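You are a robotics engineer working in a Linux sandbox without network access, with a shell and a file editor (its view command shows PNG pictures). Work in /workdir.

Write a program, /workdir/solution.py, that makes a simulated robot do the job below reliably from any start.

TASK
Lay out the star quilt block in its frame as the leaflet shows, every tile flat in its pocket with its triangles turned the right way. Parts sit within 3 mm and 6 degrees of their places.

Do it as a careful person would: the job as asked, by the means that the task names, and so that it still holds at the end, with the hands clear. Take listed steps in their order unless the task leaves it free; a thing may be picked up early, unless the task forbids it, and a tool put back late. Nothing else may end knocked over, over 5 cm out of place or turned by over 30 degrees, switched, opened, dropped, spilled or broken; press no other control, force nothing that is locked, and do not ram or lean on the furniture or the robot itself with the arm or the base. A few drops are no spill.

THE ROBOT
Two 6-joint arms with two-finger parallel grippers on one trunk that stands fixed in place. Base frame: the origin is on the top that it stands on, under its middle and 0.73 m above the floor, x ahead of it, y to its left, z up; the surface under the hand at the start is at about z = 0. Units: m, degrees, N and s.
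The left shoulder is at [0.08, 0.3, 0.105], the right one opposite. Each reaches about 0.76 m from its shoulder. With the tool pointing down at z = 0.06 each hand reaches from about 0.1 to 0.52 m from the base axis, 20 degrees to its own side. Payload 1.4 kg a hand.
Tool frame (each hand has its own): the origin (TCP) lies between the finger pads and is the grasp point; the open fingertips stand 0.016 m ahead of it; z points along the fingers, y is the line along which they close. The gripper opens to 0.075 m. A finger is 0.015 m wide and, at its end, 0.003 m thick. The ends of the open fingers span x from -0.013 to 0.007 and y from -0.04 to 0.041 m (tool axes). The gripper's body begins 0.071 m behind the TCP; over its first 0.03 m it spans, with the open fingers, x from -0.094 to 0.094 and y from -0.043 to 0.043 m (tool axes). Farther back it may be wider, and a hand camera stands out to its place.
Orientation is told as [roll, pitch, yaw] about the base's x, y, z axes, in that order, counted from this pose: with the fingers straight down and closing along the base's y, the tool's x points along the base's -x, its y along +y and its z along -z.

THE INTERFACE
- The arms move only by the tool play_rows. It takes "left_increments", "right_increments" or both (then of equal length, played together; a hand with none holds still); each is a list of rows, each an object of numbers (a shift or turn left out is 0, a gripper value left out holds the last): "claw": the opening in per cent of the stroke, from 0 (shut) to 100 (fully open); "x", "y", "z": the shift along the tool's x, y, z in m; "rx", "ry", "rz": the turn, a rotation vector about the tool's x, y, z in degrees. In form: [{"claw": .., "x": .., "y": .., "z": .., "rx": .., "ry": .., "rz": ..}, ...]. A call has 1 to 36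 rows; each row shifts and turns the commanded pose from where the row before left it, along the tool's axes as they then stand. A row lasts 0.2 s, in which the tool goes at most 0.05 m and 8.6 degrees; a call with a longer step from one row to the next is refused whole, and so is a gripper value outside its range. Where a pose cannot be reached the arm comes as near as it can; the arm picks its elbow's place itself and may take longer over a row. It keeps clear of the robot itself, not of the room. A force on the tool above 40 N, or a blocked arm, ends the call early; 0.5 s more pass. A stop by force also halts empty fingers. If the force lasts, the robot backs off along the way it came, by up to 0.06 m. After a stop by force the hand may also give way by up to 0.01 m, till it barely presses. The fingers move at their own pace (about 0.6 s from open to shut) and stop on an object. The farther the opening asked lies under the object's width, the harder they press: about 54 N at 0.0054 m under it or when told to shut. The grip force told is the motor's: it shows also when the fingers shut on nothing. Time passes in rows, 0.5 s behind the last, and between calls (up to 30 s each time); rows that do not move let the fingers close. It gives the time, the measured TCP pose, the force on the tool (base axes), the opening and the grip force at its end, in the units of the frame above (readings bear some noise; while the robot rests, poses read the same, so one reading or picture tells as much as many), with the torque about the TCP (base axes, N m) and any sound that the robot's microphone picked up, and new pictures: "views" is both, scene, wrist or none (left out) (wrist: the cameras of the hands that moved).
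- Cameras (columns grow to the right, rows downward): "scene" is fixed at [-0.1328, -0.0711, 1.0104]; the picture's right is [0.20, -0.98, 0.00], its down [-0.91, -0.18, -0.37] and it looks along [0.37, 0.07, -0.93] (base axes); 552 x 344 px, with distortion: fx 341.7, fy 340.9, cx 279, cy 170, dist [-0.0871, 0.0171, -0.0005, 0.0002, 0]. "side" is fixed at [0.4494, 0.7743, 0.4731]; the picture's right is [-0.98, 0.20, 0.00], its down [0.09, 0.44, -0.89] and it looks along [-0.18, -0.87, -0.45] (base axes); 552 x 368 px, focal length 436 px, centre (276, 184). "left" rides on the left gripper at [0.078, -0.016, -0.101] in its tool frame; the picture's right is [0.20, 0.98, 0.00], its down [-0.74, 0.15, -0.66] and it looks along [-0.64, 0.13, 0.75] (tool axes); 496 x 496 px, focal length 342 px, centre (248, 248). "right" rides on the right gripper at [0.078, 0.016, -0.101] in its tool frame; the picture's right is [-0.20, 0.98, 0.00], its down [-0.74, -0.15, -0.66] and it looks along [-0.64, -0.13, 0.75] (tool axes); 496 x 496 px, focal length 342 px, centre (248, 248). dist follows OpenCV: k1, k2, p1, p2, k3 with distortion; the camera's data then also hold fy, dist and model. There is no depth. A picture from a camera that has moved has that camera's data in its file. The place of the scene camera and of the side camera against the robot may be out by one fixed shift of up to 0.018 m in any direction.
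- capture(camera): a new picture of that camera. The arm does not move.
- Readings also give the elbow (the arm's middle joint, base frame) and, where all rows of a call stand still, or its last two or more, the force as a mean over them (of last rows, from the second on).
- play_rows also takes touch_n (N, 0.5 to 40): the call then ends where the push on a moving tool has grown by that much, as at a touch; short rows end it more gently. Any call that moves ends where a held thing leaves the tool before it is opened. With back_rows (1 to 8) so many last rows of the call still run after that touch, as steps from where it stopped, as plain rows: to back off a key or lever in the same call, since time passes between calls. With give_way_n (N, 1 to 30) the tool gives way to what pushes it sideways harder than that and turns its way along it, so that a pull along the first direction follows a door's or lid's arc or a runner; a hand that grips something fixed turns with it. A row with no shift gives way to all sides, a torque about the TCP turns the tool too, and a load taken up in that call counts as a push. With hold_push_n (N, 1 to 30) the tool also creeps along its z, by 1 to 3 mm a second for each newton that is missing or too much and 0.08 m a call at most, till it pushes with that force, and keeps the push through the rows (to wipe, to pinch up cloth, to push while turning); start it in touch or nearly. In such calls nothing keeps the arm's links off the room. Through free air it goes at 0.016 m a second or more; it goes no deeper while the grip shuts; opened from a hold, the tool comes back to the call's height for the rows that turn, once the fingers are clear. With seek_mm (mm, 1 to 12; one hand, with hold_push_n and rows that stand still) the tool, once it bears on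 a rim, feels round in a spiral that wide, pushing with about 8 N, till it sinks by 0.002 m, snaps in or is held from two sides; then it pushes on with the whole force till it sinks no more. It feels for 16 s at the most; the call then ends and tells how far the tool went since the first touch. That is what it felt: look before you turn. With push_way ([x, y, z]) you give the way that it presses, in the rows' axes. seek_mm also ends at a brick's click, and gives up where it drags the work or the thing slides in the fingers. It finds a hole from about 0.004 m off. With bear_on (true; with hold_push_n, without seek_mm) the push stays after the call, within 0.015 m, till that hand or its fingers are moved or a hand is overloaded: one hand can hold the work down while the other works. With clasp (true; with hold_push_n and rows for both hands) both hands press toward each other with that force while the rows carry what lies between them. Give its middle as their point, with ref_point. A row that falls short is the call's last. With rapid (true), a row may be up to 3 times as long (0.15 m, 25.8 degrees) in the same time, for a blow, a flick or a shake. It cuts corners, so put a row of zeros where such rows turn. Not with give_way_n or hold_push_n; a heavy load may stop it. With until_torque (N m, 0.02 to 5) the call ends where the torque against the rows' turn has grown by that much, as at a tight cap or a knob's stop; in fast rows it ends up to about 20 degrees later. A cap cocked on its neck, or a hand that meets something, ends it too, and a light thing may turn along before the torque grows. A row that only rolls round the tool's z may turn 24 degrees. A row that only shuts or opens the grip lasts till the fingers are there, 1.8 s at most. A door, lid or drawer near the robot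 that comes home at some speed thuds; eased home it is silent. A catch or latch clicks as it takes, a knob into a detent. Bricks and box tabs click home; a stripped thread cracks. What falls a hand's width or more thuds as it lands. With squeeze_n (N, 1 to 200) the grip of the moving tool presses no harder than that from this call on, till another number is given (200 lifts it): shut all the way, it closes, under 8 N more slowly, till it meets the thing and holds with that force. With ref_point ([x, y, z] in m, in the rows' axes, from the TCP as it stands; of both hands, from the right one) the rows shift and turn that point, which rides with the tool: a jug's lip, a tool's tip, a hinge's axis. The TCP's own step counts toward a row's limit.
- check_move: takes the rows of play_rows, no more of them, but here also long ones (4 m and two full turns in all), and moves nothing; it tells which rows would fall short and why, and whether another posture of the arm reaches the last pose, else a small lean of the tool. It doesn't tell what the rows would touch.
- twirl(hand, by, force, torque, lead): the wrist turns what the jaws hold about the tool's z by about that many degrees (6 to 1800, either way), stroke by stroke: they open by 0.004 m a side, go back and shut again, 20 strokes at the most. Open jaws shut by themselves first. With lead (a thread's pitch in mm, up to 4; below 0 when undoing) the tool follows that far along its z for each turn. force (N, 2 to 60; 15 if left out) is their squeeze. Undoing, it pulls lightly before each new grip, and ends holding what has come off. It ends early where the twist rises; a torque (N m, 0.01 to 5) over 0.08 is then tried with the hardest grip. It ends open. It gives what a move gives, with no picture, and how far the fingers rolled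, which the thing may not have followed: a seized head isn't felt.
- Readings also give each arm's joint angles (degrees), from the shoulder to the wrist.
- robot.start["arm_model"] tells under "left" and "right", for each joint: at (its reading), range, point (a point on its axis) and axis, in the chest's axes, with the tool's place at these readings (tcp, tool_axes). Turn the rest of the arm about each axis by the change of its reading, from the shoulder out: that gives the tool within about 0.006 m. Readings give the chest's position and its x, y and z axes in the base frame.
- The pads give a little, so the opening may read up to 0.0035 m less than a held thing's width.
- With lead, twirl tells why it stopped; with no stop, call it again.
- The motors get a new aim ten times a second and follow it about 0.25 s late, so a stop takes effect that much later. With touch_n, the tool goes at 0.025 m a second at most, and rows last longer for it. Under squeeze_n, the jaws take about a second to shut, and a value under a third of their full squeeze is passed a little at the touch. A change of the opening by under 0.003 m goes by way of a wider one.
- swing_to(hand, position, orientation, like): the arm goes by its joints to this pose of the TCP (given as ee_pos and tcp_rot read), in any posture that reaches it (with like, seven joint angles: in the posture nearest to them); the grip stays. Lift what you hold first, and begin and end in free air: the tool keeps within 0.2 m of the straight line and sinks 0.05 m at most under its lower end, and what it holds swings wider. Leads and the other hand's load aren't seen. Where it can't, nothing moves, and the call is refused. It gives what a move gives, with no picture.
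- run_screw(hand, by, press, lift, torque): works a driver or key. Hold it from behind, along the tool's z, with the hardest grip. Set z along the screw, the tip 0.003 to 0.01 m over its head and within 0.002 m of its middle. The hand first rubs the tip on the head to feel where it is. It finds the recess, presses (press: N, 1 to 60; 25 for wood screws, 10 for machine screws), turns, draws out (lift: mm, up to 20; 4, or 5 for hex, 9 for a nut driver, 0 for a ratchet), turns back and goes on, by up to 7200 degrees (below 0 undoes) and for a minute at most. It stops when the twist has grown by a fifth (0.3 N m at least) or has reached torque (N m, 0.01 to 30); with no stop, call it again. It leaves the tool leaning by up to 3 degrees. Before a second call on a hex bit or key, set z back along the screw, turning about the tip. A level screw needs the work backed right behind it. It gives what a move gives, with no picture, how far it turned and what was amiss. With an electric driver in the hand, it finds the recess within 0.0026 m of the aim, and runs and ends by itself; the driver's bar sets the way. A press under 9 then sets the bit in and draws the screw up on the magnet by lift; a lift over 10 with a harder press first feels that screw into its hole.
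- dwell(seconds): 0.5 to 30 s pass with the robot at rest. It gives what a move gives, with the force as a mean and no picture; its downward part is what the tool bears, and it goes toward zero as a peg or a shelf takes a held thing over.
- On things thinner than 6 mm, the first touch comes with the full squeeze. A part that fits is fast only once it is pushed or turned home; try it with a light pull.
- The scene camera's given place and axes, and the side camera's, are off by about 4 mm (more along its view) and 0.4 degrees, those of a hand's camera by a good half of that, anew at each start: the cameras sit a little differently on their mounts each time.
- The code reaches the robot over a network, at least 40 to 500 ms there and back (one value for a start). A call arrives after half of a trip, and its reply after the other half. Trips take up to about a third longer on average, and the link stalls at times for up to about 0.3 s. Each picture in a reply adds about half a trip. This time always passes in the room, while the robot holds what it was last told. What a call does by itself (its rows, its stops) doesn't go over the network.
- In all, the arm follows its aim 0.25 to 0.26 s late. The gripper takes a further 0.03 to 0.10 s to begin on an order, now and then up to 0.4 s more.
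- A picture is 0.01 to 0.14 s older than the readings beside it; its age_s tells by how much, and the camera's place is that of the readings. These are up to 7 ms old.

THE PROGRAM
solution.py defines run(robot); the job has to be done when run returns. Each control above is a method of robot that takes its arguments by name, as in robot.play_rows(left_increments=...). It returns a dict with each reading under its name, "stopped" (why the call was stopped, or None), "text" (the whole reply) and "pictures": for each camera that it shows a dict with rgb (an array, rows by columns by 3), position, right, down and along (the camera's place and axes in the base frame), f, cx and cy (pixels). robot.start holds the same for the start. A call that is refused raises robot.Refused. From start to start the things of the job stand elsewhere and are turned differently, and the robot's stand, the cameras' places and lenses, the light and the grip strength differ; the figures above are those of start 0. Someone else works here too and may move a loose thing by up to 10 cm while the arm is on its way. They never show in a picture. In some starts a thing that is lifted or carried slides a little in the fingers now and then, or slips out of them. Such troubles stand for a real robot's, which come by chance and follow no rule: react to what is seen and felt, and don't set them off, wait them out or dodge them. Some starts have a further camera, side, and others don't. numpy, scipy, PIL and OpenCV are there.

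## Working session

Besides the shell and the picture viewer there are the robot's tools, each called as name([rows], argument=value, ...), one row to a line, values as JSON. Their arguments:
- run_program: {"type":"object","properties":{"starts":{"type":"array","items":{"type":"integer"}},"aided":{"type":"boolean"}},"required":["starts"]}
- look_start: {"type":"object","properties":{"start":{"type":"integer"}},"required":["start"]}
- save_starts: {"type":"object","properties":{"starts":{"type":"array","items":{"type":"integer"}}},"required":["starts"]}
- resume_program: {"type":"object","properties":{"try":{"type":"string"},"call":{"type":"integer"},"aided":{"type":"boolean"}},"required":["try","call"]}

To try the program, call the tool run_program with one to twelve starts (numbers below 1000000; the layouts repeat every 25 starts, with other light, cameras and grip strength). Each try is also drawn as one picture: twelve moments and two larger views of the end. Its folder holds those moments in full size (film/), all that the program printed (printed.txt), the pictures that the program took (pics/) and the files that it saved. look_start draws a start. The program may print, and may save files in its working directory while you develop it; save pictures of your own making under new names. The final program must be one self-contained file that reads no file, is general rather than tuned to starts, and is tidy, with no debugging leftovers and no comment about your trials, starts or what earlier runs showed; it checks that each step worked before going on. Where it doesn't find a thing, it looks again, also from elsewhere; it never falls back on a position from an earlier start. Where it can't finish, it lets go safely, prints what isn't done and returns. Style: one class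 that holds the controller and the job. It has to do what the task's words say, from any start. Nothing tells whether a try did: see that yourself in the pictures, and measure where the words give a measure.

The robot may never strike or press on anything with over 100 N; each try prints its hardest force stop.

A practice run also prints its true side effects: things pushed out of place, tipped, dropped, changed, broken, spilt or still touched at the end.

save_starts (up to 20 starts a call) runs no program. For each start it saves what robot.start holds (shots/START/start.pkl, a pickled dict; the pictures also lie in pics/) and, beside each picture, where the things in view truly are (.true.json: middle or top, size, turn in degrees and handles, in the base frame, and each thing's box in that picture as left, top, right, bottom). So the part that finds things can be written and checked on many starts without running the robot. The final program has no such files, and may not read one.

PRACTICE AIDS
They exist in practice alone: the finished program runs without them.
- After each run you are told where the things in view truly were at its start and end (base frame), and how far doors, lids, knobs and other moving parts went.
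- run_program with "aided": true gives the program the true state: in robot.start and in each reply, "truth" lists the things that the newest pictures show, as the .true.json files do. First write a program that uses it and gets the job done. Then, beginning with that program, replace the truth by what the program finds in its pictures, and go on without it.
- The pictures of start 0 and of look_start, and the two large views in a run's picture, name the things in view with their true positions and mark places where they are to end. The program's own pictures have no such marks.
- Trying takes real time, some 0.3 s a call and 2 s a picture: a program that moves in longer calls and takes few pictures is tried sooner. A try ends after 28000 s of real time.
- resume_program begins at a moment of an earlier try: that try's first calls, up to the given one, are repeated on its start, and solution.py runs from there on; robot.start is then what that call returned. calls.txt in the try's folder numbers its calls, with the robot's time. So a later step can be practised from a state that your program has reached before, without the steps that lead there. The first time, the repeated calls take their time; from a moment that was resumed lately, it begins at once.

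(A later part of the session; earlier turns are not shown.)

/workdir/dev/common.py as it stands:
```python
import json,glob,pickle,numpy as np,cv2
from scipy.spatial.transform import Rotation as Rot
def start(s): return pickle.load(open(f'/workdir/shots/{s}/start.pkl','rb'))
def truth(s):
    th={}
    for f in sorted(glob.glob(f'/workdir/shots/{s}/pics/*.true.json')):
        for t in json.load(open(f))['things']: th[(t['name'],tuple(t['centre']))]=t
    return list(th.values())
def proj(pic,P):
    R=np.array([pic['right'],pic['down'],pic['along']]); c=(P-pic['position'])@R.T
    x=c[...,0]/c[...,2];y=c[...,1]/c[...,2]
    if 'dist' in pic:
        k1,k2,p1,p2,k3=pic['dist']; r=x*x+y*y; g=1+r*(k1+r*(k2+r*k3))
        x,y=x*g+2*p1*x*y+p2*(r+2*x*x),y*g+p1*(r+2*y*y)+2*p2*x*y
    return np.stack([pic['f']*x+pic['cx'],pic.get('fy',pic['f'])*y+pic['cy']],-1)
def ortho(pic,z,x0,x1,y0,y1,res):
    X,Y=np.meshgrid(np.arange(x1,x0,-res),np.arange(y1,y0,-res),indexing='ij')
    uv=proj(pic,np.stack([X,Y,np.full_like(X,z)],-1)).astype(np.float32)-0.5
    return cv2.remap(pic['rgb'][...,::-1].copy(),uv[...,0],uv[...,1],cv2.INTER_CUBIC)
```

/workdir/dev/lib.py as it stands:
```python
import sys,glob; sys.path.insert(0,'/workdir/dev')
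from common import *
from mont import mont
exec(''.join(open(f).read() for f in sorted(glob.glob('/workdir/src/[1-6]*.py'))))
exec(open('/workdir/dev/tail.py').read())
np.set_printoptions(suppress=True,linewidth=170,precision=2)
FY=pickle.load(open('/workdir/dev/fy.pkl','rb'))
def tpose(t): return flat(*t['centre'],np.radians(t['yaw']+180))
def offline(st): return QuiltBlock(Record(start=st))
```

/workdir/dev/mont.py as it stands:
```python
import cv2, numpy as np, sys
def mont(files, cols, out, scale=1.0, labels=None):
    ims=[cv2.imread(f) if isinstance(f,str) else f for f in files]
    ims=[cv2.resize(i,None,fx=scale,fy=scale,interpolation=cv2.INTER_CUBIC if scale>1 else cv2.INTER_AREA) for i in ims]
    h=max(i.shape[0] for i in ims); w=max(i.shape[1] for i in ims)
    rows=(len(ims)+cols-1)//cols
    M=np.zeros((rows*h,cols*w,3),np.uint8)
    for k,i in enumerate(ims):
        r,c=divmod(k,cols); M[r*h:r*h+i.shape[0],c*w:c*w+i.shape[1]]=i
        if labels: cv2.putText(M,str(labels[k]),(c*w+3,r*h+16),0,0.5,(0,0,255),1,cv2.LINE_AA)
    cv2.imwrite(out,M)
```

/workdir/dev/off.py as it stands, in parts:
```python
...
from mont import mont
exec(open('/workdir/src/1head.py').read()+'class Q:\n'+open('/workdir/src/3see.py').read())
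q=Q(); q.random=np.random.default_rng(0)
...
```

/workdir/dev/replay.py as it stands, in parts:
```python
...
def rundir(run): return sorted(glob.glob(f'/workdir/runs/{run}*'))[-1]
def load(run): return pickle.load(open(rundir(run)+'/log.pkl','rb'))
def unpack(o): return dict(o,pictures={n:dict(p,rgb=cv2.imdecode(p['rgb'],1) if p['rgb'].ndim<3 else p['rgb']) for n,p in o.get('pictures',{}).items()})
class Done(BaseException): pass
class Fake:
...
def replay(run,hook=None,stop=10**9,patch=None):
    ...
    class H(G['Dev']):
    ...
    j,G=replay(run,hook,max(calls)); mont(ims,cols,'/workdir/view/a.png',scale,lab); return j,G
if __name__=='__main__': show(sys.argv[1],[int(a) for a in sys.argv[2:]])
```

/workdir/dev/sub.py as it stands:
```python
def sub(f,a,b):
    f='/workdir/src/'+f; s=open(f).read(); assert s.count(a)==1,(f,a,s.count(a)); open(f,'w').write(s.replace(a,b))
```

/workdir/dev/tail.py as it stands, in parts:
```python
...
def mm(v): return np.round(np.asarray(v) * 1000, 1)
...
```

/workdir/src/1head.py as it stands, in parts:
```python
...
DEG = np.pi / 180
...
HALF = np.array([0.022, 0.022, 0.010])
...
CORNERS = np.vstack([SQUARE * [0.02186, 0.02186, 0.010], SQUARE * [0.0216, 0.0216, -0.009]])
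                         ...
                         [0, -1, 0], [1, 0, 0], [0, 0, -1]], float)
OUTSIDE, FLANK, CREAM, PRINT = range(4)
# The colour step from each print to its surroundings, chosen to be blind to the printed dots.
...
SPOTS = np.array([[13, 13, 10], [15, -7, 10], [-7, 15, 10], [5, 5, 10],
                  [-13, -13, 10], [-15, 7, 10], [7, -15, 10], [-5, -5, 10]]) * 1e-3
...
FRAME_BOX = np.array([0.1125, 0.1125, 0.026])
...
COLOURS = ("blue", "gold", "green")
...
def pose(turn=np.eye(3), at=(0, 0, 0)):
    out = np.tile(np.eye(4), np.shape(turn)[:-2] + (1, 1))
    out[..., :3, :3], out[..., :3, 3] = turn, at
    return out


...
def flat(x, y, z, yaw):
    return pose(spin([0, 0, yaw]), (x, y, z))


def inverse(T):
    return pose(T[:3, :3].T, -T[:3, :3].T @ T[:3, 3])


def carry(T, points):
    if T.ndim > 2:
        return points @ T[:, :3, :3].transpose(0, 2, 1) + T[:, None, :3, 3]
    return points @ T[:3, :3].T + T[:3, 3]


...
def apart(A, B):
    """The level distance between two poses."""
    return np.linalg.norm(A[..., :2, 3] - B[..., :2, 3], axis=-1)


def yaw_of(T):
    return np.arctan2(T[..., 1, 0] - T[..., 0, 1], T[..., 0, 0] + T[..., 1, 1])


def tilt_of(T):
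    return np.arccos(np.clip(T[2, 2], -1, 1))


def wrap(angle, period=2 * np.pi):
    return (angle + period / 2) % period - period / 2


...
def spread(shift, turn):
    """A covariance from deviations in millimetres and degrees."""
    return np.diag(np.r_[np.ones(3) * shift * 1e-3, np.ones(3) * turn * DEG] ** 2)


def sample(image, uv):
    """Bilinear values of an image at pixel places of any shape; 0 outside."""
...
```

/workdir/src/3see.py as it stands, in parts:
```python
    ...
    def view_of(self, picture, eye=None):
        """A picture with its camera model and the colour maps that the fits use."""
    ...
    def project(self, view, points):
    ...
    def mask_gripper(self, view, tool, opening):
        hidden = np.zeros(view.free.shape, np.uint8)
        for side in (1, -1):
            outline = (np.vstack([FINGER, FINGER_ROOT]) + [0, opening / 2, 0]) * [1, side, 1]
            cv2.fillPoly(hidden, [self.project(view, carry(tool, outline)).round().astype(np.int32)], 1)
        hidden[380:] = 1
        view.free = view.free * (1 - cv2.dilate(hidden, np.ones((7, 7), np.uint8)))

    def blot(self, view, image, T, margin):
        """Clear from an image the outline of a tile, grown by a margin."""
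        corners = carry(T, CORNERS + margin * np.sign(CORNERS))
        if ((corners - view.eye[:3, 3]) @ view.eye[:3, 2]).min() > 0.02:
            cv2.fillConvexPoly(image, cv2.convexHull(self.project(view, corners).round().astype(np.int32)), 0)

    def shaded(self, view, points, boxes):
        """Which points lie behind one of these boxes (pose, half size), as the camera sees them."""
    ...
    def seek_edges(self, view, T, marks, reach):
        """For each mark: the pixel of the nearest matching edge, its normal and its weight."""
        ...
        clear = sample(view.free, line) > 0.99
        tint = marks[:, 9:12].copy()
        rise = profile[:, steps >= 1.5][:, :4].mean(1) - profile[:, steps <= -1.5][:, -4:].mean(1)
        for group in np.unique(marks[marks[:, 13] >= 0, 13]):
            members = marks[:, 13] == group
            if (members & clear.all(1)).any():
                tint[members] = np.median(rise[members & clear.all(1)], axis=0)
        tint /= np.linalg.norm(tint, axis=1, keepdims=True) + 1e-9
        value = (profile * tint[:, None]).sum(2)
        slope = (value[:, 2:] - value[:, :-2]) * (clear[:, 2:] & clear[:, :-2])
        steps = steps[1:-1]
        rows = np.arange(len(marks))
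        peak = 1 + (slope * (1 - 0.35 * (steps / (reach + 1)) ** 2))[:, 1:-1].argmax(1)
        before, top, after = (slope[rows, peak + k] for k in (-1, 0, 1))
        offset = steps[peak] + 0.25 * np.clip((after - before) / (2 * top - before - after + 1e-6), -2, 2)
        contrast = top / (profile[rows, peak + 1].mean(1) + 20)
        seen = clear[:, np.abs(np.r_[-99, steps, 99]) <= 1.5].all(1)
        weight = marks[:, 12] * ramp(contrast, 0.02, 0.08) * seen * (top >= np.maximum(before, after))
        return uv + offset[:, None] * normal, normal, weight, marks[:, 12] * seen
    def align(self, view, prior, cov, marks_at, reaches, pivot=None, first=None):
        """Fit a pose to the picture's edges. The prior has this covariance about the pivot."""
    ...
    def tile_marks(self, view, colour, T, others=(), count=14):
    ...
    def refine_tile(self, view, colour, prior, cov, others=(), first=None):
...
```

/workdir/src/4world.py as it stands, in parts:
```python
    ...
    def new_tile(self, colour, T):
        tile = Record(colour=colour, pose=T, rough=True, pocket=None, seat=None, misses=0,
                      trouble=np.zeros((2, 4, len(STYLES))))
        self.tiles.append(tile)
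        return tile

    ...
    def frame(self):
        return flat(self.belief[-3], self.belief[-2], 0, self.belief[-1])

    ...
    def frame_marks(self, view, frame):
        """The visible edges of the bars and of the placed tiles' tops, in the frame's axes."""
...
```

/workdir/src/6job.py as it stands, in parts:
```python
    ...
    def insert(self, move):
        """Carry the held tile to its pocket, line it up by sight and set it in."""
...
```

View /workdir/view/a.png

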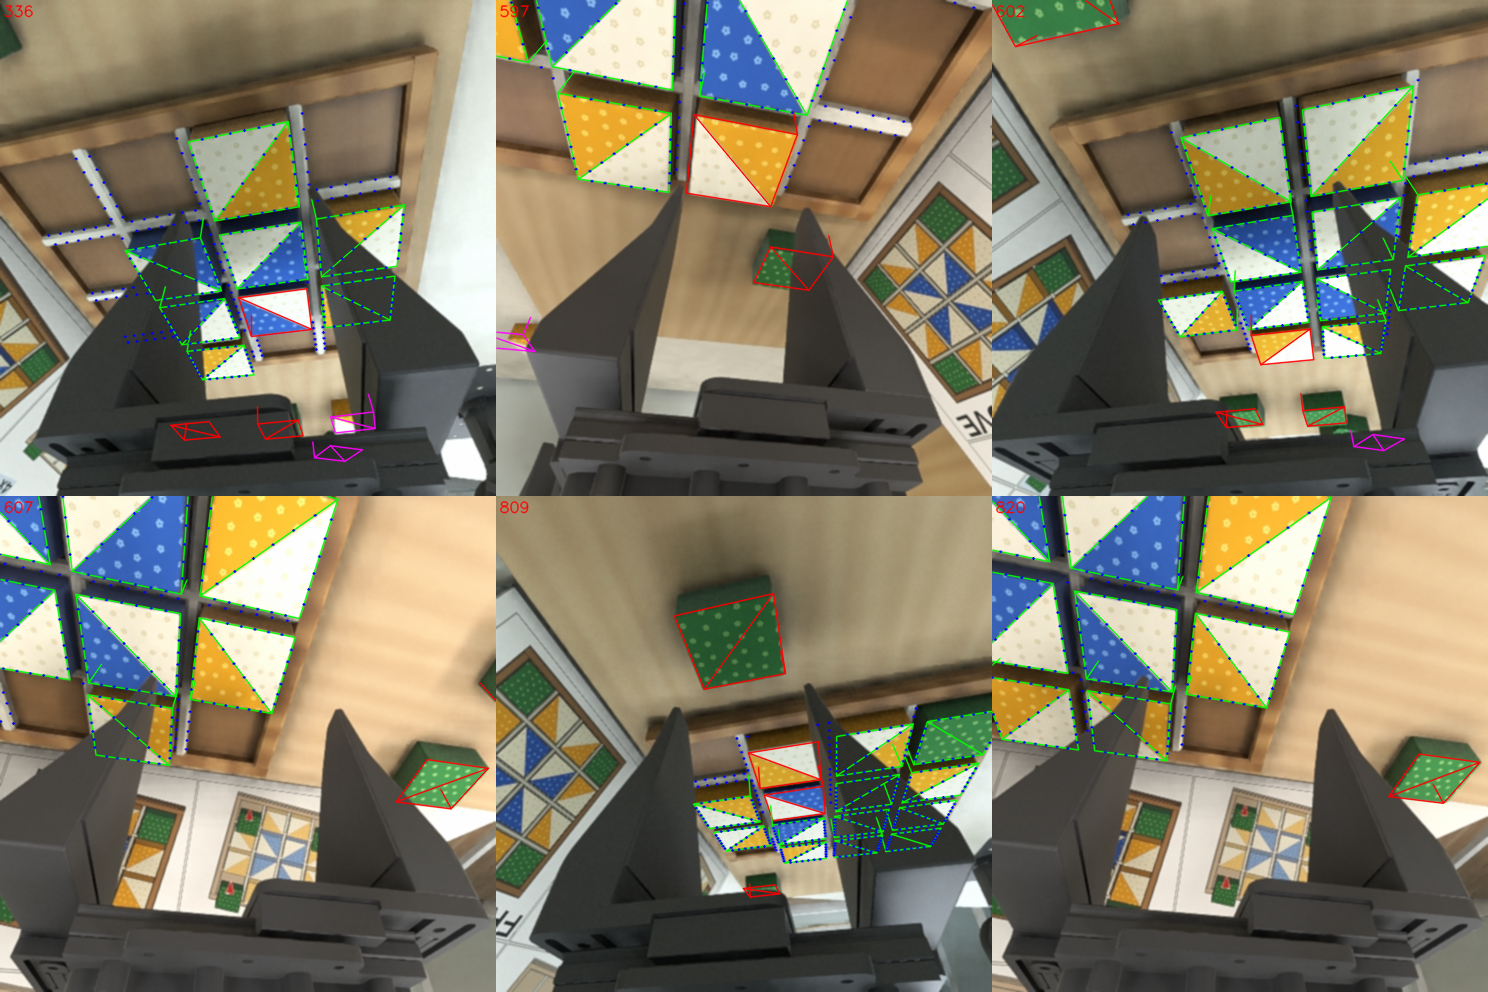

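```bash
cd /workdir/dev; cat > harvest.py <<'E'
"""harvest(run): replays a run and saves, per look, the state needed to redo the perception offline -> dev/data/<run>.pkl"""
from replay import *
import os,copy
FY=pickle.load(open('/workdir/dev/fy.pkl','rb'))
def harvest(run):
    out=[]
    def patch(H,G):
        old=H.look
        def look(s,arm):
            before=dict(grip=None if not arm.held else arm.held.grip.copy(),colour=arm.held and arm.held.colour,tool=s.tool(arm),
                        tiles=[(t.colour,t.pose.copy(),t.rough,t.pocket and (t.pocket.row,t.pocket.column)) for t in s.tiles])
            v=old(s,arm); i=s.robot.r.i; o=s.robot.r.L[i][2]
            out.append(dict(call=i+1,hand=arm.hand,pic=o['pictures'][arm.hand],truth=o.get('truth'),before=before,located=v.located,tool=s.tool(arm),mount=arm.mount.copy(),
                opening=arm.opening,frame=s.frame(),grip=None if not arm.held else arm.held.grip.copy(),sure=arm.held and arm.held.sure,
                tiles=[(t.colour,t.pose.copy(),t.rough,t.pocket and (t.pocket.row,t.pocket.column),any(t is m for m in v.measured)) for t in s.tiles],
                ff=(s.ff.support,s.ff.share,s.ff.strain),bench=s.bench))
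            return v
        H.look=look
    replay(run,patch=patch)
    os.makedirs('/workdir/dev/data',exist_ok=True); name=os.path.basename(rundir(run))
    pickle.dump(out,open(f'/workdir/dev/data/{name}.pkl','wb')); return out
if __name__=='__main__':
    for r in sys.argv[1:]: print(r,len(harvest(r)))
E
python harvest.py 009
cat > data.py <<'E'
from lib import *
J=offline(start(13))
def looks(pat):
    for f in sorted(glob.glob(f'/workdir/dev/data/{pat}*.pkl')):
        st=int(f.split('start')[-1][:-4])
        for d in pickle.load(open(f,'rb')):
            d['run']=f.split('/')[-1][:-4]; d['true_frame']=flat(0.302,FY[st%25],0,0); yield d
def view(d,tool=None):
    tool=d['tool'] if tool is None else tool
    v=J.view_of(dict(d['pic'],rgb=cv2.imdecode(d['pic']['rgb'],1)),tool@d['mount']); J.mask_gripper(v,tool,d['opening']); return v
def truths(d):
    fix=d['frame']@inverse(d['true_frame'])
    return [(t['name'].split()[0],fix@tpose(t),t['tilt']) for t in d['truth']]
def nearest(d,colour,T):
    c=[x for x in truths(d) if x[0]==colour]
    return min(c,key=lambda x:np.linalg.norm(x[1][:3,3]-T[:3,3])) if c else None
E
cat > t21.py <<'E'
from data import *
rows=[]
for d in looks('009'):
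    if d['grip'] is None or not d['located']: continue
    v=view(d); c=d['before']['colour']; tool=d['tool']; axes=np.kron(np.eye(2),tool[:3,:3])
    f=J.refine_tile(v,c,tool@d['grip'],axes@spread([2,.7,2],[1.5,3,1.5])@axes.T)
    _,T,tilt=nearest(d,c,f.pose); e=tool[:3,:3].T@(f.pose[:3,3]-T[:3,3])*1000
    g=d['grip']
    print(d['call'],d['hand'][0],c,'sc %.2f sh %.2f seen %.2f sup %.0f'%(f.score,f.share,f.seen,f.support),'err',np.round(e,1),'yaw %.1f'%(wrap(yaw_of(f.pose)-yaw_of(T),np.pi/2)/DEG),'tilt %.1f/%s'%(tilt_of(f.pose)/DEG,tilt),'grip',mm(g[:3,3]))
E
python t21.py | awk 'NR%2==0' | cut -c1-140
```

```text
The star block is laid out.
009 294
50 l blue sc 0.84 sh 0.87 seen 0.73 sup 35 err [ 0.1  0.6 -1. ] yaw -0.1 tilt 0.7/1 grip [-0.1  0.5 12.9]
56 l blue sc 0.88 sh 0.74 seen 0.73 sup 29 err [ 0.2  0.2 -0.7] yaw 0.0 tilt 0.2/0 grip [ 0.3  0.5 12.3]
81 r blue sc 0.84 sh 0.86 seen 0.78 sup 36 err [ 0.2 -0.6 -0.7] yaw -0.8 tilt 1.2/0 grip [ 1.8 -0.3 12.9]
101 r blue sc 0.79 sh 0.77 seen 0.77 sup 31 err [ 0.   0.6 -0.3] yaw 0.7 tilt 0.6/1 grip [ 0.6  0.3 14.1]
113 r blue sc 0.84 sh 0.82 seen 0.77 sup 33 err [-1.2  1.   2.2] yaw 0.3 tilt 0.4/1 grip [-0.6  0.6 16.7]
124 r blue sc 0.89 sh 0.89 seen 0.77 sup 36 err [-0.   0.5 -0.2] yaw 0.4 tilt 0.6/0 grip [ 0.6  0.5 14.3]
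133 r blue sc 0.88 sh 0.79 seen 0.77 sup 32 err [-1.5  0.7  2.7] yaw 0.4 tilt 0.1/1 grip [-0.4  0.8 16.5]
143 r blue sc 0.85 sh 0.74 seen 0.77 sup 30 err [ 0.6  0.7 -0.2] yaw 0.2 tilt 0.5/1 grip [ 0.9  0.4 13.5]
172 l blue sc 0.76 sh 0.66 seen 0.78 sup 27 err [ 0.7 -0.5 -1.8] yaw -0.2 tilt 1.0/1 grip [ 0.1 -0.  14.8]
183 l blue sc 0.75 sh 0.80 seen 0.78 sup 33 err [ 1.   0.1 -1.8] yaw 0.3 tilt 1.8/1 grip [ 0.8  0.5 14.6]
217 l gold sc 0.78 sh 0.85 seen 0.78 sup 34 err [-0.6  1.2  0.3] yaw 0.4 tilt 1.4/0 grip [-2.   0.7 16.2]
239 l gold sc 0.72 sh 0.80 seen 0.77 sup 32 err [ 0.4 -0.7  0. ] yaw -0.5 tilt 0.4/0 grip [ 1.4 -0.2 14.8]
249 l gold sc 0.75 sh 0.94 seen 0.77 sup 38 err [ 0.2 -0.7 -0.1] yaw -0.3 tilt 0.7/0 grip [ 1.3 -0.3 15. ]
271 l gold sc 0.65 sh 0.80 seen 0.77 sup 32 err [-0.6 -0.4  0.7] yaw 0.1 tilt 0.0/0 grip [ 0.3 -0.6 16.7]
281 l gold sc 0.77 sh 0.95 seen 0.77 sup 38 err [-1.5 -0.3  1.2] yaw 0.0 tilt 1.1/1 grip [-0.6 -0.3 17.7]
303 r gold sc 0.72 sh 0.64 seen 0.77 sup 26 err [ 0.2  0.9 -0.2] yaw 0.0 tilt 1.8/1 grip [-0.9 -0.2 15.7]
329 r gold sc 0.79 sh 0.75 seen 0.77 sup 30 err [ 0.2 -0.1 -0.2] yaw 0.5 tilt 0.6/0 grip [-0.1  0.3 14.7]
356 r gold sc 0.57 sh 0.82 seen 0.80 sup 32 err [0.8 0.6 0.1] yaw 1.0 tilt 1.0/1 grip [ 0.4  0.  17.5]
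379 r gold sc 0.64 sh 0.77 seen 0.75 sup 31 err [ 0.9 -0.4  0.3] yaw -0.3 tilt 0.5/0 grip [ 0.3 -0.3 16.9]
386 r gold sc 0.64 sh 0.64 seen 0.75 sup 25 err [ 0.8 -0.5 -1.8] yaw 0.0 tilt 1.1/1 grip [ 1.5 -0.7 15.7]
413 l gold sc 0.61 sh 0.83 seen 0.78 sup 34 err [0.  0.8 1.3] yaw 2.0 tilt 2.0/0 grip [-0.6  0.5 16.6]
423 l gold sc 0.69 sh 0.92 seen 0.78 sup 37 err [0.4 0.4 0.4] yaw 1.0 tilt 0.5/2 grip [-0.2  0.8 16. ]
580 l gold sc 0.61 sh 0.90 seen 0.79 sup 35 err [ 0.1 -1.2 -0.3] yaw -0.7 tilt 1.9/1 grip [ 0.4 -0.5 16.5]
593 l gold sc 0.70 sh 0.83 seen 0.79 sup 32 err [ 0.8 -1.4 -1.5] yaw -0.5 tilt 0.5/0 grip [ 1.5 -1.  15.2]
645 r gold sc 0.76 sh 0.74 seen 0.75 sup 30 err [0.3 0.8 0.3] yaw -0.1 tilt 0.3/0 grip [ 1.2 -0.  15.9]
650 r gold sc 0.84 sh 0.77 seen 0.75 sup 31 err [ 0.  -0.2 -0. ] yaw -1.2 tilt 1.4/1 grip [ 1.  -0.2 15.7]
674 l green sc 0.71 sh 0.80 seen 0.69 sup 26 err [-1.1 -0.6  2.9] yaw 0.1 tilt 0.4/1 grip [ 1.2 -0.3 17. ]
695 l green sc 0.72 sh 0.67 seen 0.69 sup 22 err [-1.3  0.8  2.3] yaw 0.1 tilt 1.0/1 grip [ 1.7  0.  16.6]
705 l green sc 0.71 sh 0.77 seen 0.69 sup 25 err [-0.4  0.7  2.6] yaw 0.3 tilt 0.6/1 grip [ 2.  -0.  15.9]
711 l green sc 0.83 sh 0.87 seen 0.69 sup 28 err [ 1.7  0.  -1.3] yaw -0.6 tilt 1.3/1 grip [ 3.1 -0.2 13.7]
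736 r green sc 0.87 sh 0.77 seen 0.69 sup 23 err [-0.3  0.3  1.1] yaw -0.6 tilt 0.9/1 grip [-0.1 -0.5 15.3]
746 r green sc 0.69 sh 0.61 seen 0.61 sup 18 err [-4.7  1.   1.5] yaw 0.9 tilt 10.9/1 grip [-4.9 -0.  16.2]
757 r green sc 0.86 sh 0.80 seen 0.69 sup 24 err [-0.7 -0.4  0.2] yaw -0.7 tilt 1.1/1 grip [ 0.  -0.5 15.2]
763 r green sc 0.80 sh 0.51 seen 0.69 sup 15 err [ 0.2 -0.1  0.5] yaw -0.4 tilt 0.8/0 grip [ 0.1 -0.5 15.1]
791 r green sc 0.86 sh 0.67 seen 0.72 sup 20 err [-1.   1.3  1.5] yaw 0.1 tilt 0.8/1 grip [ 1.1  0.1 16. ]
797 r green sc 0.82 sh 0.54 seen 0.73 sup 16 err [-1.8  1.6  2.4] yaw -0.1 tilt 1.0/1 grip [ 1.1 -0.4 16.1]
837 l green sc 0.66 sh 0.62 seen 0.69 sup 19 err [-1.3  0.1  2.8] yaw -0.5 tilt 0.1/1 grip [-0.9  0.3 16.3]
849 l green sc 0.66 sh 0.82 seen 0.69 sup 25 err [-0.3 -0.7 -0.3] yaw -0.1 tilt 0.1/1 grip [ 0.5 -0.3 13.5]
860 l green sc 0.66 sh 0.88 seen 0.69 sup 27 err [-0.6  0.1  0.2] yaw -0.1 tilt 0.1/0 grip [ 0.2 -0.2 14.2]
883 r green sc 0.66 sh 0.51 seen 0.69 sup 16 err [-1.2  0.8  2. ] yaw 0.4 tilt 1.1/0 grip [ 0.   0.  16.5]
909 r green sc 0.66 sh 0.47 seen 0.69 sup 14 err [-0.7  0.   1.7] yaw -0.6 tilt 0.9/0 grip [ 0.   0.  16.5]
933 r green sc 0.67 sh 0.41 seen 0.69 sup 13 err [-0.4  0.3  1.8] yaw 0.2 tilt 0.7/1 grip [ 0.   0.  16.5]
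961 r green sc 0.85 sh 0.72 seen 0.67 sup 21 err [0.5 0.3 0. ] yaw -0.0 tilt 1.5/0 grip [-0.1  0.2 15.2]
974 r green sc 0.86 sh 0.74 seen 0.69 sup 22 err [ 0.3 -0.1  0.9] yaw 0.7 tilt 0.5/1 grip [ 0.  -0.1 15.7]
982 r green sc 0.71 sh 0.52 seen 0.65 sup 15 err [-0.8  0.3  1.7] yaw 0.5 tilt 0.4/1 grip [ 0.  -0.1 15.7]
1009 r green sc 0.82 sh 0.75 seen 0.72 sup 23 err [-0.5 -0.4  0.7] yaw -0.8 tilt 0.8/0 grip [ 0.9 -0.4 16.6]
1017 r green sc 0.81 sh 0.58 seen 0.72 sup 17 err [-0.2 -0.1  1.2] yaw -0.6 tilt 0.7/1 grip [ 0.8 -0.4 16.4]
1049 r green sc 0.67 sh 0.47 seen 0.69 sup 15 err [-0.4 -0.2  2.5] yaw -0.3 tilt 1.1/0 grip [ 0.   0.  16.5]
1081 r green sc 0.69 sh 0.55 seen 0.69 sup 17 err [-1.   0.7  0.4] yaw -0.3 tilt 0.6/0 grip [ 0.   0.  16.5]
1110 r green sc 0.69 sh 0.54 seen 0.69 sup 17 err [-0.8 -0.   0.9] yaw 0.0 tilt 0.7/1 grip [ 0.   0.  16.5]
1166 l green sc 0.84 sh 0.65 seen 0.73 sup 20 err [-1.7  1.8  3.6] yaw 2.0 tilt 0.8/1 grip [ 2.4  0.7 19.2]
1197 l green sc 0.79 sh 0.59 seen 0.73 sup 18 err [-1.2  0.2  2.6] yaw -0.3 tilt 1.8/1 grip [ 1.  -0.  20.9]
1207 l green sc 0.87 sh 0.76 seen 0.76 sup 22 err [ 1.1  0.  -0. ] yaw -0.7 tilt 0.8/1 grip [ 3.5 -0.6 19. ]
1242 l green sc 0.80 sh 0.64 seen 0.65 sup 17 err [-1.4  0.9  2.9] yaw 0.8 tilt 0.3/0 grip [-1.3  0.3 17.5]
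1281 l green sc 0.82 sh 0.64 seen 0.73 sup 19 err [-2.2  1.2  3.9] yaw 0.4 tilt 0.5/0 grip [ 1.4  0.2 20.7]
1295 l green sc 0.84 sh 0.67 seen 0.73 sup 20 err [-1.2  0.1  2.8] yaw 0.4 tilt 0.3/1 grip [ 2.  -0.2 20. ]
1302 l green sc 0.80 sh 0.61 seen 0.73 sup 19 err [-1.2  0.7  3.1] yaw -0.1 tilt 1.6/2 grip [ 1.1 -0.1 21.1]
1340 l green sc 0.85 sh 0.58 seen 0.76 sup 18 err [1.2 0.6 0. ] yaw 0.4 tilt 2.7/1 grip [ 4.  -0.2 18.6]
1345 l green sc 0.80 sh 0.54 seen 0.76 sup 17 err [-0.1  0.5  1.1] yaw -0.2 tilt 0.1/1 grip [ 4.  -0.3 18.6]
1374 l green sc 0.84 sh 0.65 seen 0.70 sup 19 err [ 1.4  0.1 -0.3] yaw 0.9 tilt 1.3/0 grip [ 2.1 -0.1 15.7]
1381 l green sc 0.76 sh 0.57 seen 0.71 sup 16 err [-0.1  0.9  1.6] yaw 1.2 tilt 1.2/2 grip [ 2.2 -0.1 15.6]
1421 l green sc 0.82 sh 0.59 seen 0.76 sup 18 err [ 1.1  0.  -0.2] yaw -0.6 tilt 3.3/2 grip [ 4.1 -0.6 18.4]
1427 l green sc 0.80 sh 0.56 seen 0.76 sup 17 err [1.2 1.  0.6] yaw -0.3 tilt 0.7/2 grip [ 4.  -0.4 18.5]
1459 l green sc 0.81 sh 0.58 seen 0.75 sup 19 err [-2.9  0.3  6.7] yaw -3.7 tilt 1.0/3 grip [ 0.5 -0.4 22.9]
1496 l green sc 0.81 sh 0.69 seen 0.70 sup 20 err [-1.4  0.3  2.9] yaw -0.1 tilt 0.6/0 grip [ 1.5  0.1 19. ]
1510 l green sc 0.86 sh 0.70 seen 0.71 sup 20 err [-0.2  1.2  2.1] yaw 1.2 tilt 0.3/1 grip [ 1.8  0.6 18.7]
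```

```bash
cd /workdir/dev; cat >> data.py <<'E'
def zoom(v,c,T,truth=None,k=5,pad=14,others=(),gain=1.0):
    uv=J.project(v,carry(T,CORNERS)); lo=np.clip(uv.min(0)-pad,0,495).astype(int); hi=np.clip(uv.max(0)+pad,0,495).astype(int)
    im=v.raw[lo[1]:hi[1],lo[0]:hi[0],::-1]; im=(255*(im/255.)**(1/gain)).astype(np.uint8); im=cv2.resize(im,None,fx=k,fy=k,interpolation=cv2.INTER_CUBIC)
    P=lambda u:tuple((((u-lo)*k-0.5)*16).round().astype(int))
    if truth is not None:
        for u in J.project(v,carry(truth,CORNERS)): cv2.circle(im,P(u),40,(255,0,255),1,cv2.LINE_AA,4)
    for u in uv: cv2.circle(im,P(u),24,(255,255,0),-1,cv2.LINE_AA,4)
    m=J.tile_marks(v,c,T,others); t,n,w,vis=J.seek_edges(v,T,m,2); u0=J.project(v,carry(T,m[:,:3]))
    for a,b,ww,vv in zip(u0,t,w,vis):
        if vv>0: cv2.circle(im,P(a),14,(255,0,0),-1,cv2.LINE_AA,4)
        if ww>0.1: cv2.circle(im,P(b),18,(0,0,255),-1,cv2.LINE_AA,4)
    return im
def pad_all(ims):
    h=max(i.shape[0] for i in ims); w=max(i.shape[1] for i in ims)
    return [np.pad(i,((0,h-i.shape[0]),(0,w-i.shape[1]),(0,0))) for i in ims]
E
sed -i "s/J.mask_gripper(v,tool,d\['opening'\]); return v/J.mask_gripper(v,tool,d['opening']); v.raw=cv2.imdecode(d['pic']['rgb'],1); return v/" data.py
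cat > t22.py <<'E'
from data import *
ims=[];lab=[]
for d in looks('009'):
    if d['call'] in (674,711,1281,933,172,113):
        v=view(d); c=d['before']['colour']; T=d['tool']@d['grip']
        ims.append(zoom(v,c,T,nearest(d,c,T)[1],k=4,gain=1.5)); lab.append(d['call'])
mont(pad_all(ims),3,'/workdir/view/a.png',1.0,lab)
E
python t22.py
```

```text
(no output)
```

View /workdir/view/a.png

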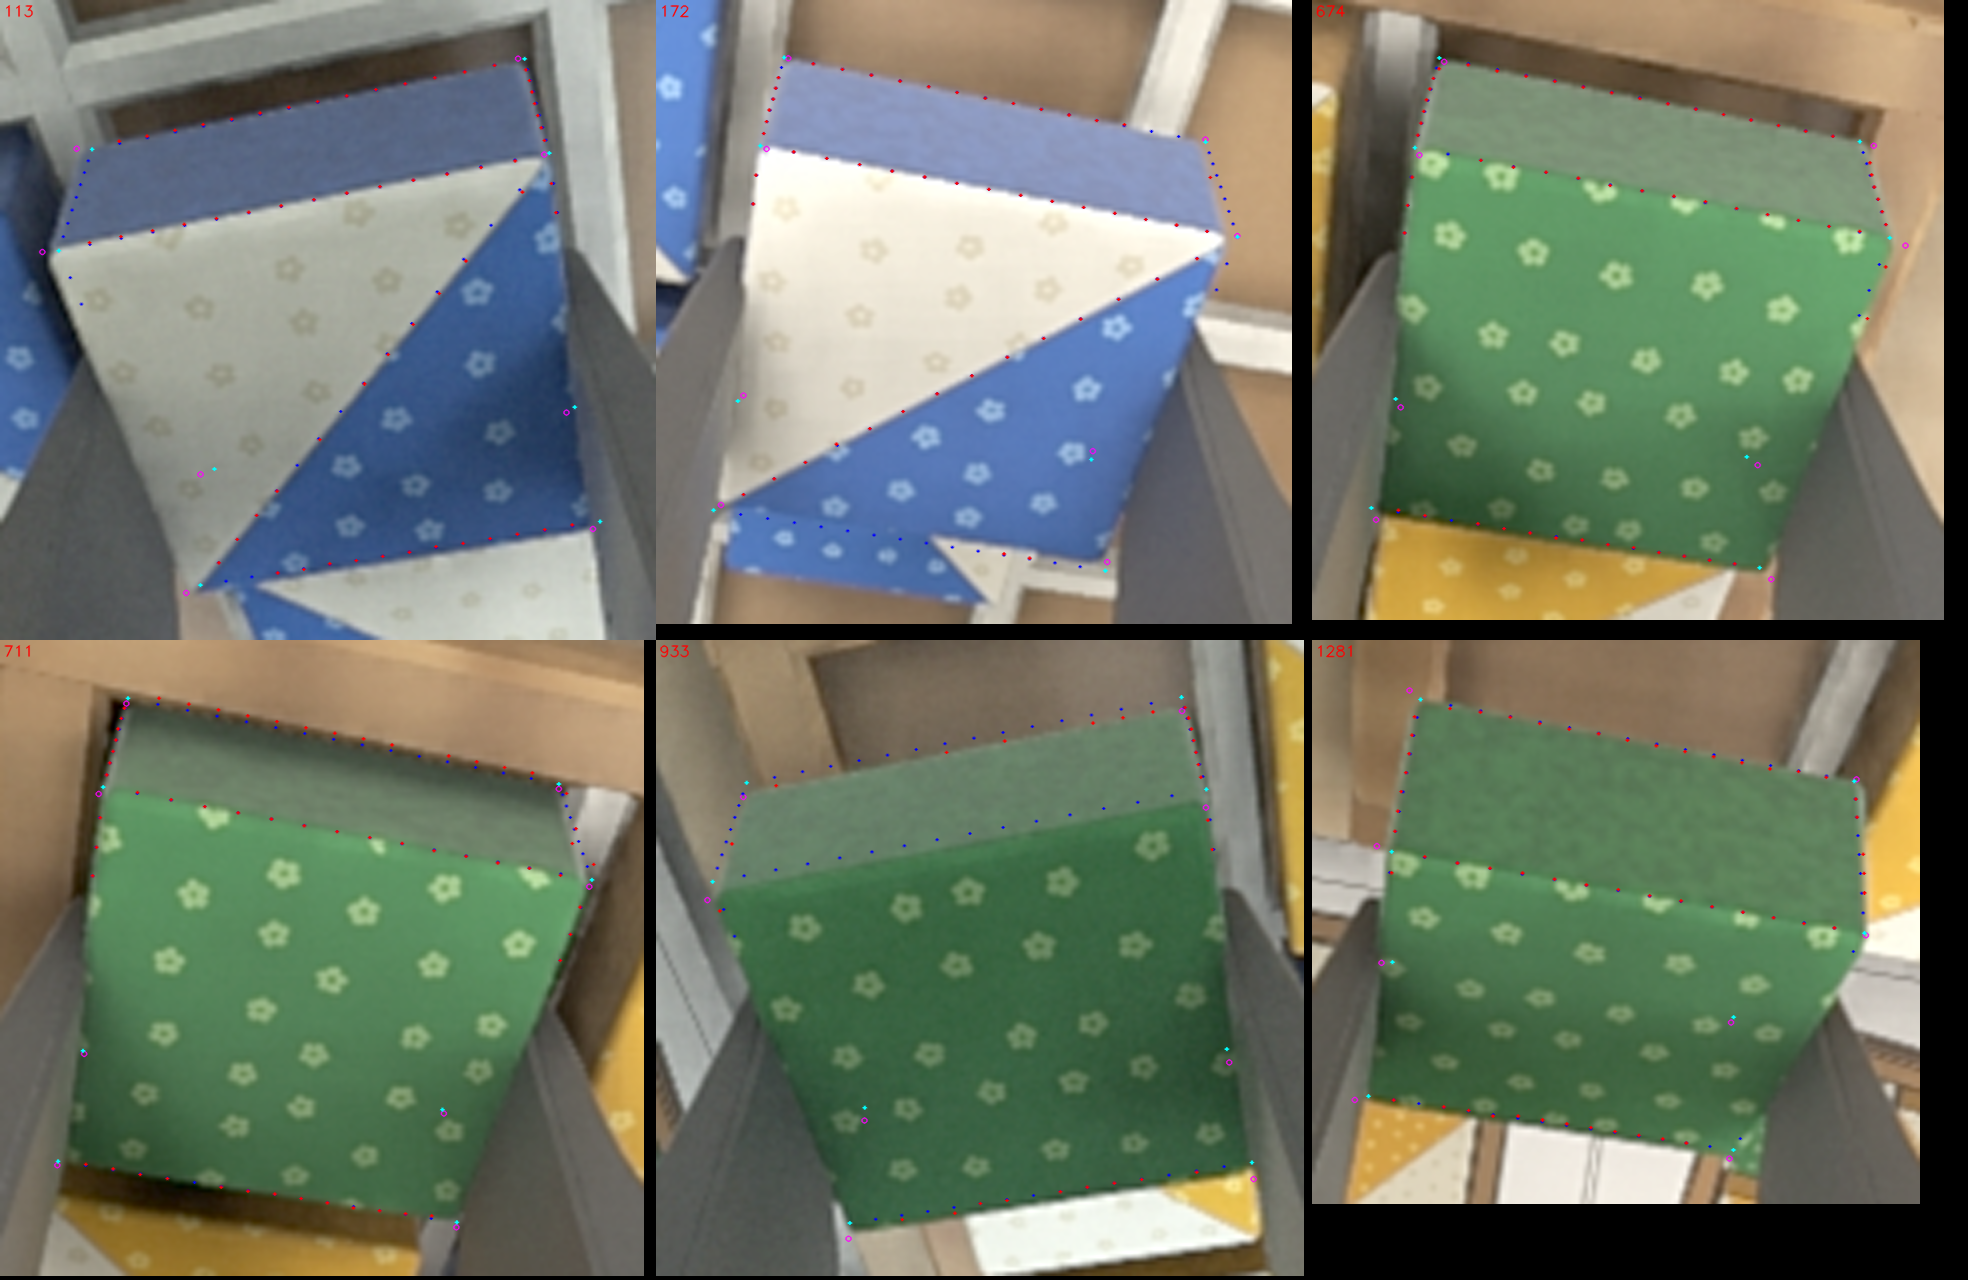

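```bash
cd /workdir; python - <<'E'
import sys; sys.path.insert(0,'dev')
from sub import sub
sub('3see.py','''        value = (profile * tint[:, None]).sum(2)
        slope = (value[:, 2:] - value[:, :-2]) * (clear[:, 2:] & clear[:, :-2])
''','''        change = (profile[:, 2:] - profile[:, :-2]) * (clear[:, 2:] & clear[:, :-2])[..., None]
        slope = (change * tint[:, None]).sum(2)
        slope = np.maximum(slope, ANY_EDGE[0] * np.linalg.norm(change, axis=2) * (reach <= 2))
''')
sub('1head.py','OUTSIDE, FLANK','ANY_EDGE = [0.0]\nOUTSIDE, FLANK')
E
cd dev; cat > t23.py <<'E'
from data import *
D=[d for d in looks('009') if d['grip'] is not None and d['located']]
V=[view(d) for d in D]
def test(name,unmask,inset,anye,cov,boxes=True):
    ANY_EDGE[0]=anye; E=[];S=[]
    for d,v in zip(D,V):
        c=d['before']['colour']; tool=d['tool']; axes=np.kron(np.eye(2),tool[:3,:3]); v=Record(**vars(v))
        if unmask: v.free=np.ones_like(v.free); v.free[380:]=0
        others=[(d['frame'],FRAME_BOX)]+[(t[1],HALF) for t in d['tiles'] if t[3]] if boxes else ()
        def marks(T):
            m=J.tile_marks(v,c,T,others); P=carry(inverse(tool)@T,m[:,:3])
            touch=(np.abs(P[:,1])>0.0205)&(P[:,0]<0.0065)&(m[:,2]>0.009)&(np.abs(m[:,3:6]@(inverse(tool)@T)[:3,:3].T)[:,0]>0.9)
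            m[touch,:3]-=m[touch,6:9]*inset
            return m
        prior=tool@d['grip']
        g=d['grip'].copy(); g[1,3]=0
        f=J.align(v,tool@g,axes@cov@axes.T,marks,(4,3,2,2),first=prior)
        _,T,tilt=nearest(d,c,f.pose); e=tool[:3,:3].T@(f.pose[:3,3]-T[:3,3])*1000
        E.append(np.r_[e,wrap(yaw_of(f.pose)-yaw_of(T),np.pi/2)/DEG,COLOURS.index(c)]); S.append(f.share)
    E=np.array(E);S=np.array(S)
    print(name)
    for k in range(3):
        m=E[:,4]==k; print('  ',COLOURS[k],m.sum(),'mean',E[m,:4].mean(0),'sd',E[m,:4].std(0),'share',np.percentile(S[m],[0,10,50]))
c=spread([3,.7,3],[1.5,4,1.5])
test('base',0,0,0,c,False)
test('boxes',0,0,0,c)
test('unmask',1,0,0,c)
test('unmask inset',1,0.0004,0,c)
test('unmask any',1,0,0.7,c)
test('unmask inset any',1,0.0004,0.7,c)
test('unmask inset any1',1,0.0004,1,c)
E
python t23.py
```

```text
base
   blue 20 mean [ 0.17  0.3  -0.23  0.1 ] sd [0.86 0.53 1.57 0.36] share [0.67 0.73 0.8 ]
   gold 32 mean [-0.08  0.1   0.14  0.11] sd [0.66 0.63 0.95 0.66] share [0.58 0.71 0.83]
   green 81 mean [-0.52  0.33  1.54 -0.07] sd [1.1  0.57 1.42 0.75] share [0.41 0.51 0.65]
boxes
   blue 20 mean [ 0.09  0.25 -0.13  0.1 ] sd [0.85 0.51 1.55 0.36] share [0.67 0.73 0.82]
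   gold 32 mean [ 0.09  0.09 -0.06  0.08] sd [0.67 0.62 1.07 0.65] share [0.66 0.73 0.83]
   green 81 mean [-0.44  0.31  1.44 -0.02] sd [1.06 0.55 1.21 0.68] share [0.41 0.52 0.67]
unmask
   blue 20 mean [-0.01  0.22 -0.14  0.21] sd [0.53 0.47 0.95 0.51] share [0.61 0.66 0.73]
   gold 32 mean [-0.09  0.1   0.17  0.09] sd [0.66 0.56 1.09 0.59] share [0.61 0.65 0.75]
   green 81 mean [-0.24  0.46  1.13  0.11] sd [1.02 0.58 0.99 0.69] share [0.36 0.49 0.59]
unmask inset
   blue 20 mean [ 0.09  0.13 -0.43  0.03] sd [0.37 0.42 0.68 0.42] share [0.67 0.71 0.77]
   gold 32 mean [-0.02  0.16  0.03  0.16] sd [0.61 0.49 1.12 0.47] share [0.63 0.66 0.78]
   green 81 mean [-0.15  0.54  0.93  0.33] sd [0.96 0.58 1.03 0.82] share [0.39 0.47 0.61]
unmask any
   blue 20 mean [-0.05  0.24 -0.08  0.23] sd [0.58 0.45 0.93 0.48] share [0.62 0.67 0.79]
   gold 32 mean [-0.15  0.06  0.31 -0.  ] sd [0.67 0.51 1.07 0.47] share [0.7  0.76 0.83]
   green 81 mean [-0.46  0.38  1.01 -0.09] sd [0.79 0.61 0.76 0.73] share [0.58 0.76 0.86]
unmask inset any
   blue 20 mean [-0.13  0.02 -0.07 -0.1 ] sd [0.43 0.32 0.59 0.37] share [0.68 0.78 0.88]
   gold 32 mean [-0.01  0.08  0.08  0.  ] sd [0.63 0.45 1.05 0.36] share [0.69 0.74 0.85]
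   green 81 mean [-0.11  0.35  0.42 -0.1 ] sd [0.68 0.55 0.58 0.61] share [0.71 0.81 0.89]
unmask inset any1
   blue 20 mean [-0.12  0.01 -0.07 -0.17] sd [0.44 0.33 0.56 0.38] share [0.7  0.79 0.9 ]
   gold 32 mean [ 0.02  0.07  0.06 -0.01] sd [0.67 0.45 1.07 0.36] share [0.66 0.77 0.86]
   green 81 mean [-0.12  0.35  0.43 -0.13] sd [0.68 0.56 0.6  0.62] share [0.7  0.8  0.89]
```

```bash
cd /workdir/dev; cat > t24.py <<'E'
from data import *
D=[d for d in looks('009') if d['located'] and d['ff'][0]>80]
C=[]
for d in D:
    v=view(d); tr=truths(d)
    if d['grip'] is not None: J.blot(v,v.free,d['tool']@d['grip'],0.0015)
    for c,T,tilt in tr:
        if tilt>2 or T[2,3]>0.03: continue
        if d['grip'] is not None and apart(T,d['tool'])<0.02: continue
        others=[(d['frame'],FRAME_BOX)]+[(U,HALF) for _,U,_ in tr if 0.02<apart(U,T)<0.1]
        P=carry(T,np.vstack([CORNERS[:4],SPOTS])); dist=np.linalg.norm(T[:3,3]-v.eye[:3,3])
        if dist>0.3 or J.shaded(v,P,others).any() or (sample(v.free,J.project(v,P))<0.99).any(): continue
        C.append((d,v,c,T,others,dist))
print(len(C))
def test(name,anye):
    ANY_EDGE[0]=anye; E=[]
    for d,v,c,T,others,dist in C:
        f=J.refine_tile(v,c,T,spread([3,3,4],4),others); e=(f.pose[:3,3]-T[:3,3])*1000; u=(T[:3,3]-v.eye[:3,3])/dist
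        E.append([COLOURS.index(c),T[2,3]>0.025,dist,e@u,np.linalg.norm(e-u*(e@u)),e[2],f.share,f.score,tilt_of(f.pose)/DEG])
    E=np.array(E); print(name)
    for k in range(3):
        for seated in (0,1):
            for lo,hi in((0,.17),(.17,.3)):
                m=(E[:,0]==k)&(E[:,1]==seated)&(E[:,2]>lo)&(E[:,2]<=hi)
                if m.sum()>2: print('  ',COLOURS[k],'seated' if seated else 'loose ',hi,m.sum(),'range %.1f+-%.1f lat %.1f'%(E[m,3].mean(),E[m,3].std(),E[m,4].mean()),'share',np.percentile(E[m,6],[0,10,50]),'score',np.percentile(E[m,7],[0,10,50]),'tilt',np.percentile(E[m,8],[50,100]))
test('tint',0); test('any',0.7)
E
python t24.py
```

```text
184
tint
   blue seated 0.3 67 range 0.7+-1.4 lat 0.5 share [0.72 0.87 0.93] score [0.73 0.85 0.92] tilt [0.66 1.61]
   gold loose  0.3 5 range 0.5+-0.6 lat 0.5 share [0.88 0.88 0.89] score [0.82 0.83 0.91] tilt [0.55 0.86]
   gold seated 0.3 76 range 0.7+-1.2 lat 0.4 share [0.83 0.9  0.95] score [0.76 0.81 0.89] tilt [0.5  1.19]
   green loose  0.3 16 range 1.1+-0.5 lat 0.6 share [0.71 0.77 0.79] score [0.85 0.86 0.88] tilt [0.98 1.36]
   green seated 0.3 13 range 2.5+-1.2 lat 0.6 share [0.85 0.86 0.89] score [0.89 0.89 0.91] tilt [0.82 1.66]
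any
   blue seated 0.3 67 range 0.5+-1.6 lat 0.5 share [0.8  0.87 0.93] score [0.73 0.84 0.92] tilt [0.61 1.55]
   gold loose  0.3 5 range 0.5+-0.5 lat 0.5 share [0.91 0.91 0.93] score [0.81 0.83 0.91] tilt [0.38 0.68]
   gold seated 0.3 76 range 0.6+-1.1 lat 0.4 share [0.84 0.91 0.94] score [0.76 0.81 0.89] tilt [0.46 1.47]
   green loose  0.3 16 range 0.7+-0.5 lat 0.5 share [0.82 0.86 0.9 ] score [0.82 0.83 0.87] tilt [0.59 1.  ]
   green seated 0.3 13 range 1.3+-0.7 lat 0.4 share [0.89 0.9  0.92] score [0.89 0.89 0.91] tilt [0.28 0.42]
```

```bash
cd /workdir/dev; cat >> data.py <<'E'
def world(d):
    J.belief[-3:]=*d['frame'][:2,3],yaw_of(d['frame']); J.bench=d['bench']; J.tiles=[]
    for c,T,rough,p,_ in d['tiles']:
        t=J.new_tile(c,T); t.rough=rough
        if p: t.pocket=J.pockets[p[0]*4+p[1]]; t.seat=inverse(d['frame'])@T
E
cat > t25.py <<'E'
from data import *
D=[d for d in looks('009') if d['located']][::2]
rng=np.random.default_rng(1)
for anye in (0,0.7):
    ANY_EDGE[0]=anye; R=[]
    for d in D:
        world(d); v=view(d)
        if d['grip'] is not None: J.blot(v,v.free,d['tool']@d['grip'],0.0015)
        m=J.frame_marks(v,d['frame']); piv=d['tool'][:3,3]; cov=spread(1.5,0.4)
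        f=J.align(v,d['frame'],cov,lambda T:m,(5,3,2,2),piv)
        nb=(m[:,12]==1); fb=J.align(v,f.pose,cov*1e-4,lambda T:m[nb],(2,),piv); ft=J.align(v,f.pose,cov*1e-4,lambda T:m[~nb],(2,),piv)
        a=rng.uniform(0,6.3); w=J.align(v,d['frame']@flat(.02*np.cos(a),.02*np.sin(a),0,0),cov,lambda T:m,(5,3,2,2),piv)
        R.append([f.share,fb.share,ft.share if ft.support else np.nan,w.share,f.support,*np.abs(f.step[:3])*1000])
    R=np.array(R); print(anye); print(np.nanpercentile(R,[0,5,50,95,100],axis=0))
E
python t25.py
```

```text
0
[[  0.63   0.31   0.55   0.02  26.6    0.     0.     0.  ]
 [  0.7    0.47   0.65   0.05  34.16   0.01   0.01   0.01]
 [  0.87   0.86   0.87   0.12  94.9    0.1    0.11   0.09]
 [  0.97   1.     0.95   0.35 209.88   0.36   0.39   0.36]
 [  1.     1.     1.     0.43 238.     0.69   2.06   0.6 ]]
0.7
[[  0.61   0.31   0.55   0.07  25.8    0.     0.     0.  ]
 [  0.7    0.47   0.65   0.1   34.9    0.01   0.01   0.01]
 [  0.88   0.86   0.87   0.22  94.5    0.1    0.11   0.1 ]
 [  0.96   1.     0.95   0.43 215.26   0.34   0.42   0.39]
 [  1.     1.     1.     0.51 238.     0.73   2.     0.54]]
```

```bash
cd /workdir/dev; cat > t26.py <<'E'
from data import *
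ims=[];lab=[]
ANY_EDGE[0]=0.7
for d in looks('009'):
    if d['call'] in (820,759):
        world(d); v=view(d)
        if d['grip'] is not None: J.blot(v,v.free,d['tool']@d['grip'],0.0015)
        m=J.frame_marks(v,d['frame']); t,n,w,vis=J.seek_edges(v,d['frame'],m,2); u0=J.project(v,carry(d['frame'],m[:,:3]))
        k=3; x0=0 if d['call']==820 else 170; im=cv2.resize(v.raw[:290,x0:x0+320,::-1],None,fx=k,fy=k,interpolation=cv2.INTER_CUBIC); im=(255*(im/255.)**0.7).astype(np.uint8)
        P=lambda u:tuple((((u-[x0,0])*k-0.5)*16).round().astype(int))
        for a,b,ww,vv in zip(u0,t,w,vis):
            if vv>0: cv2.circle(im,P(a),26,(255,0,0) if ww>0.2 and np.linalg.norm(a-b)<1.3 else (0,0,255),-1,cv2.LINE_AA,4)
        ims.append(im); lab.append(d['call'])
mont(pad_all(ims),2,'/workdir/view/a.png',1.0,lab)
E
python t26.py
```

```text
(no output)
```

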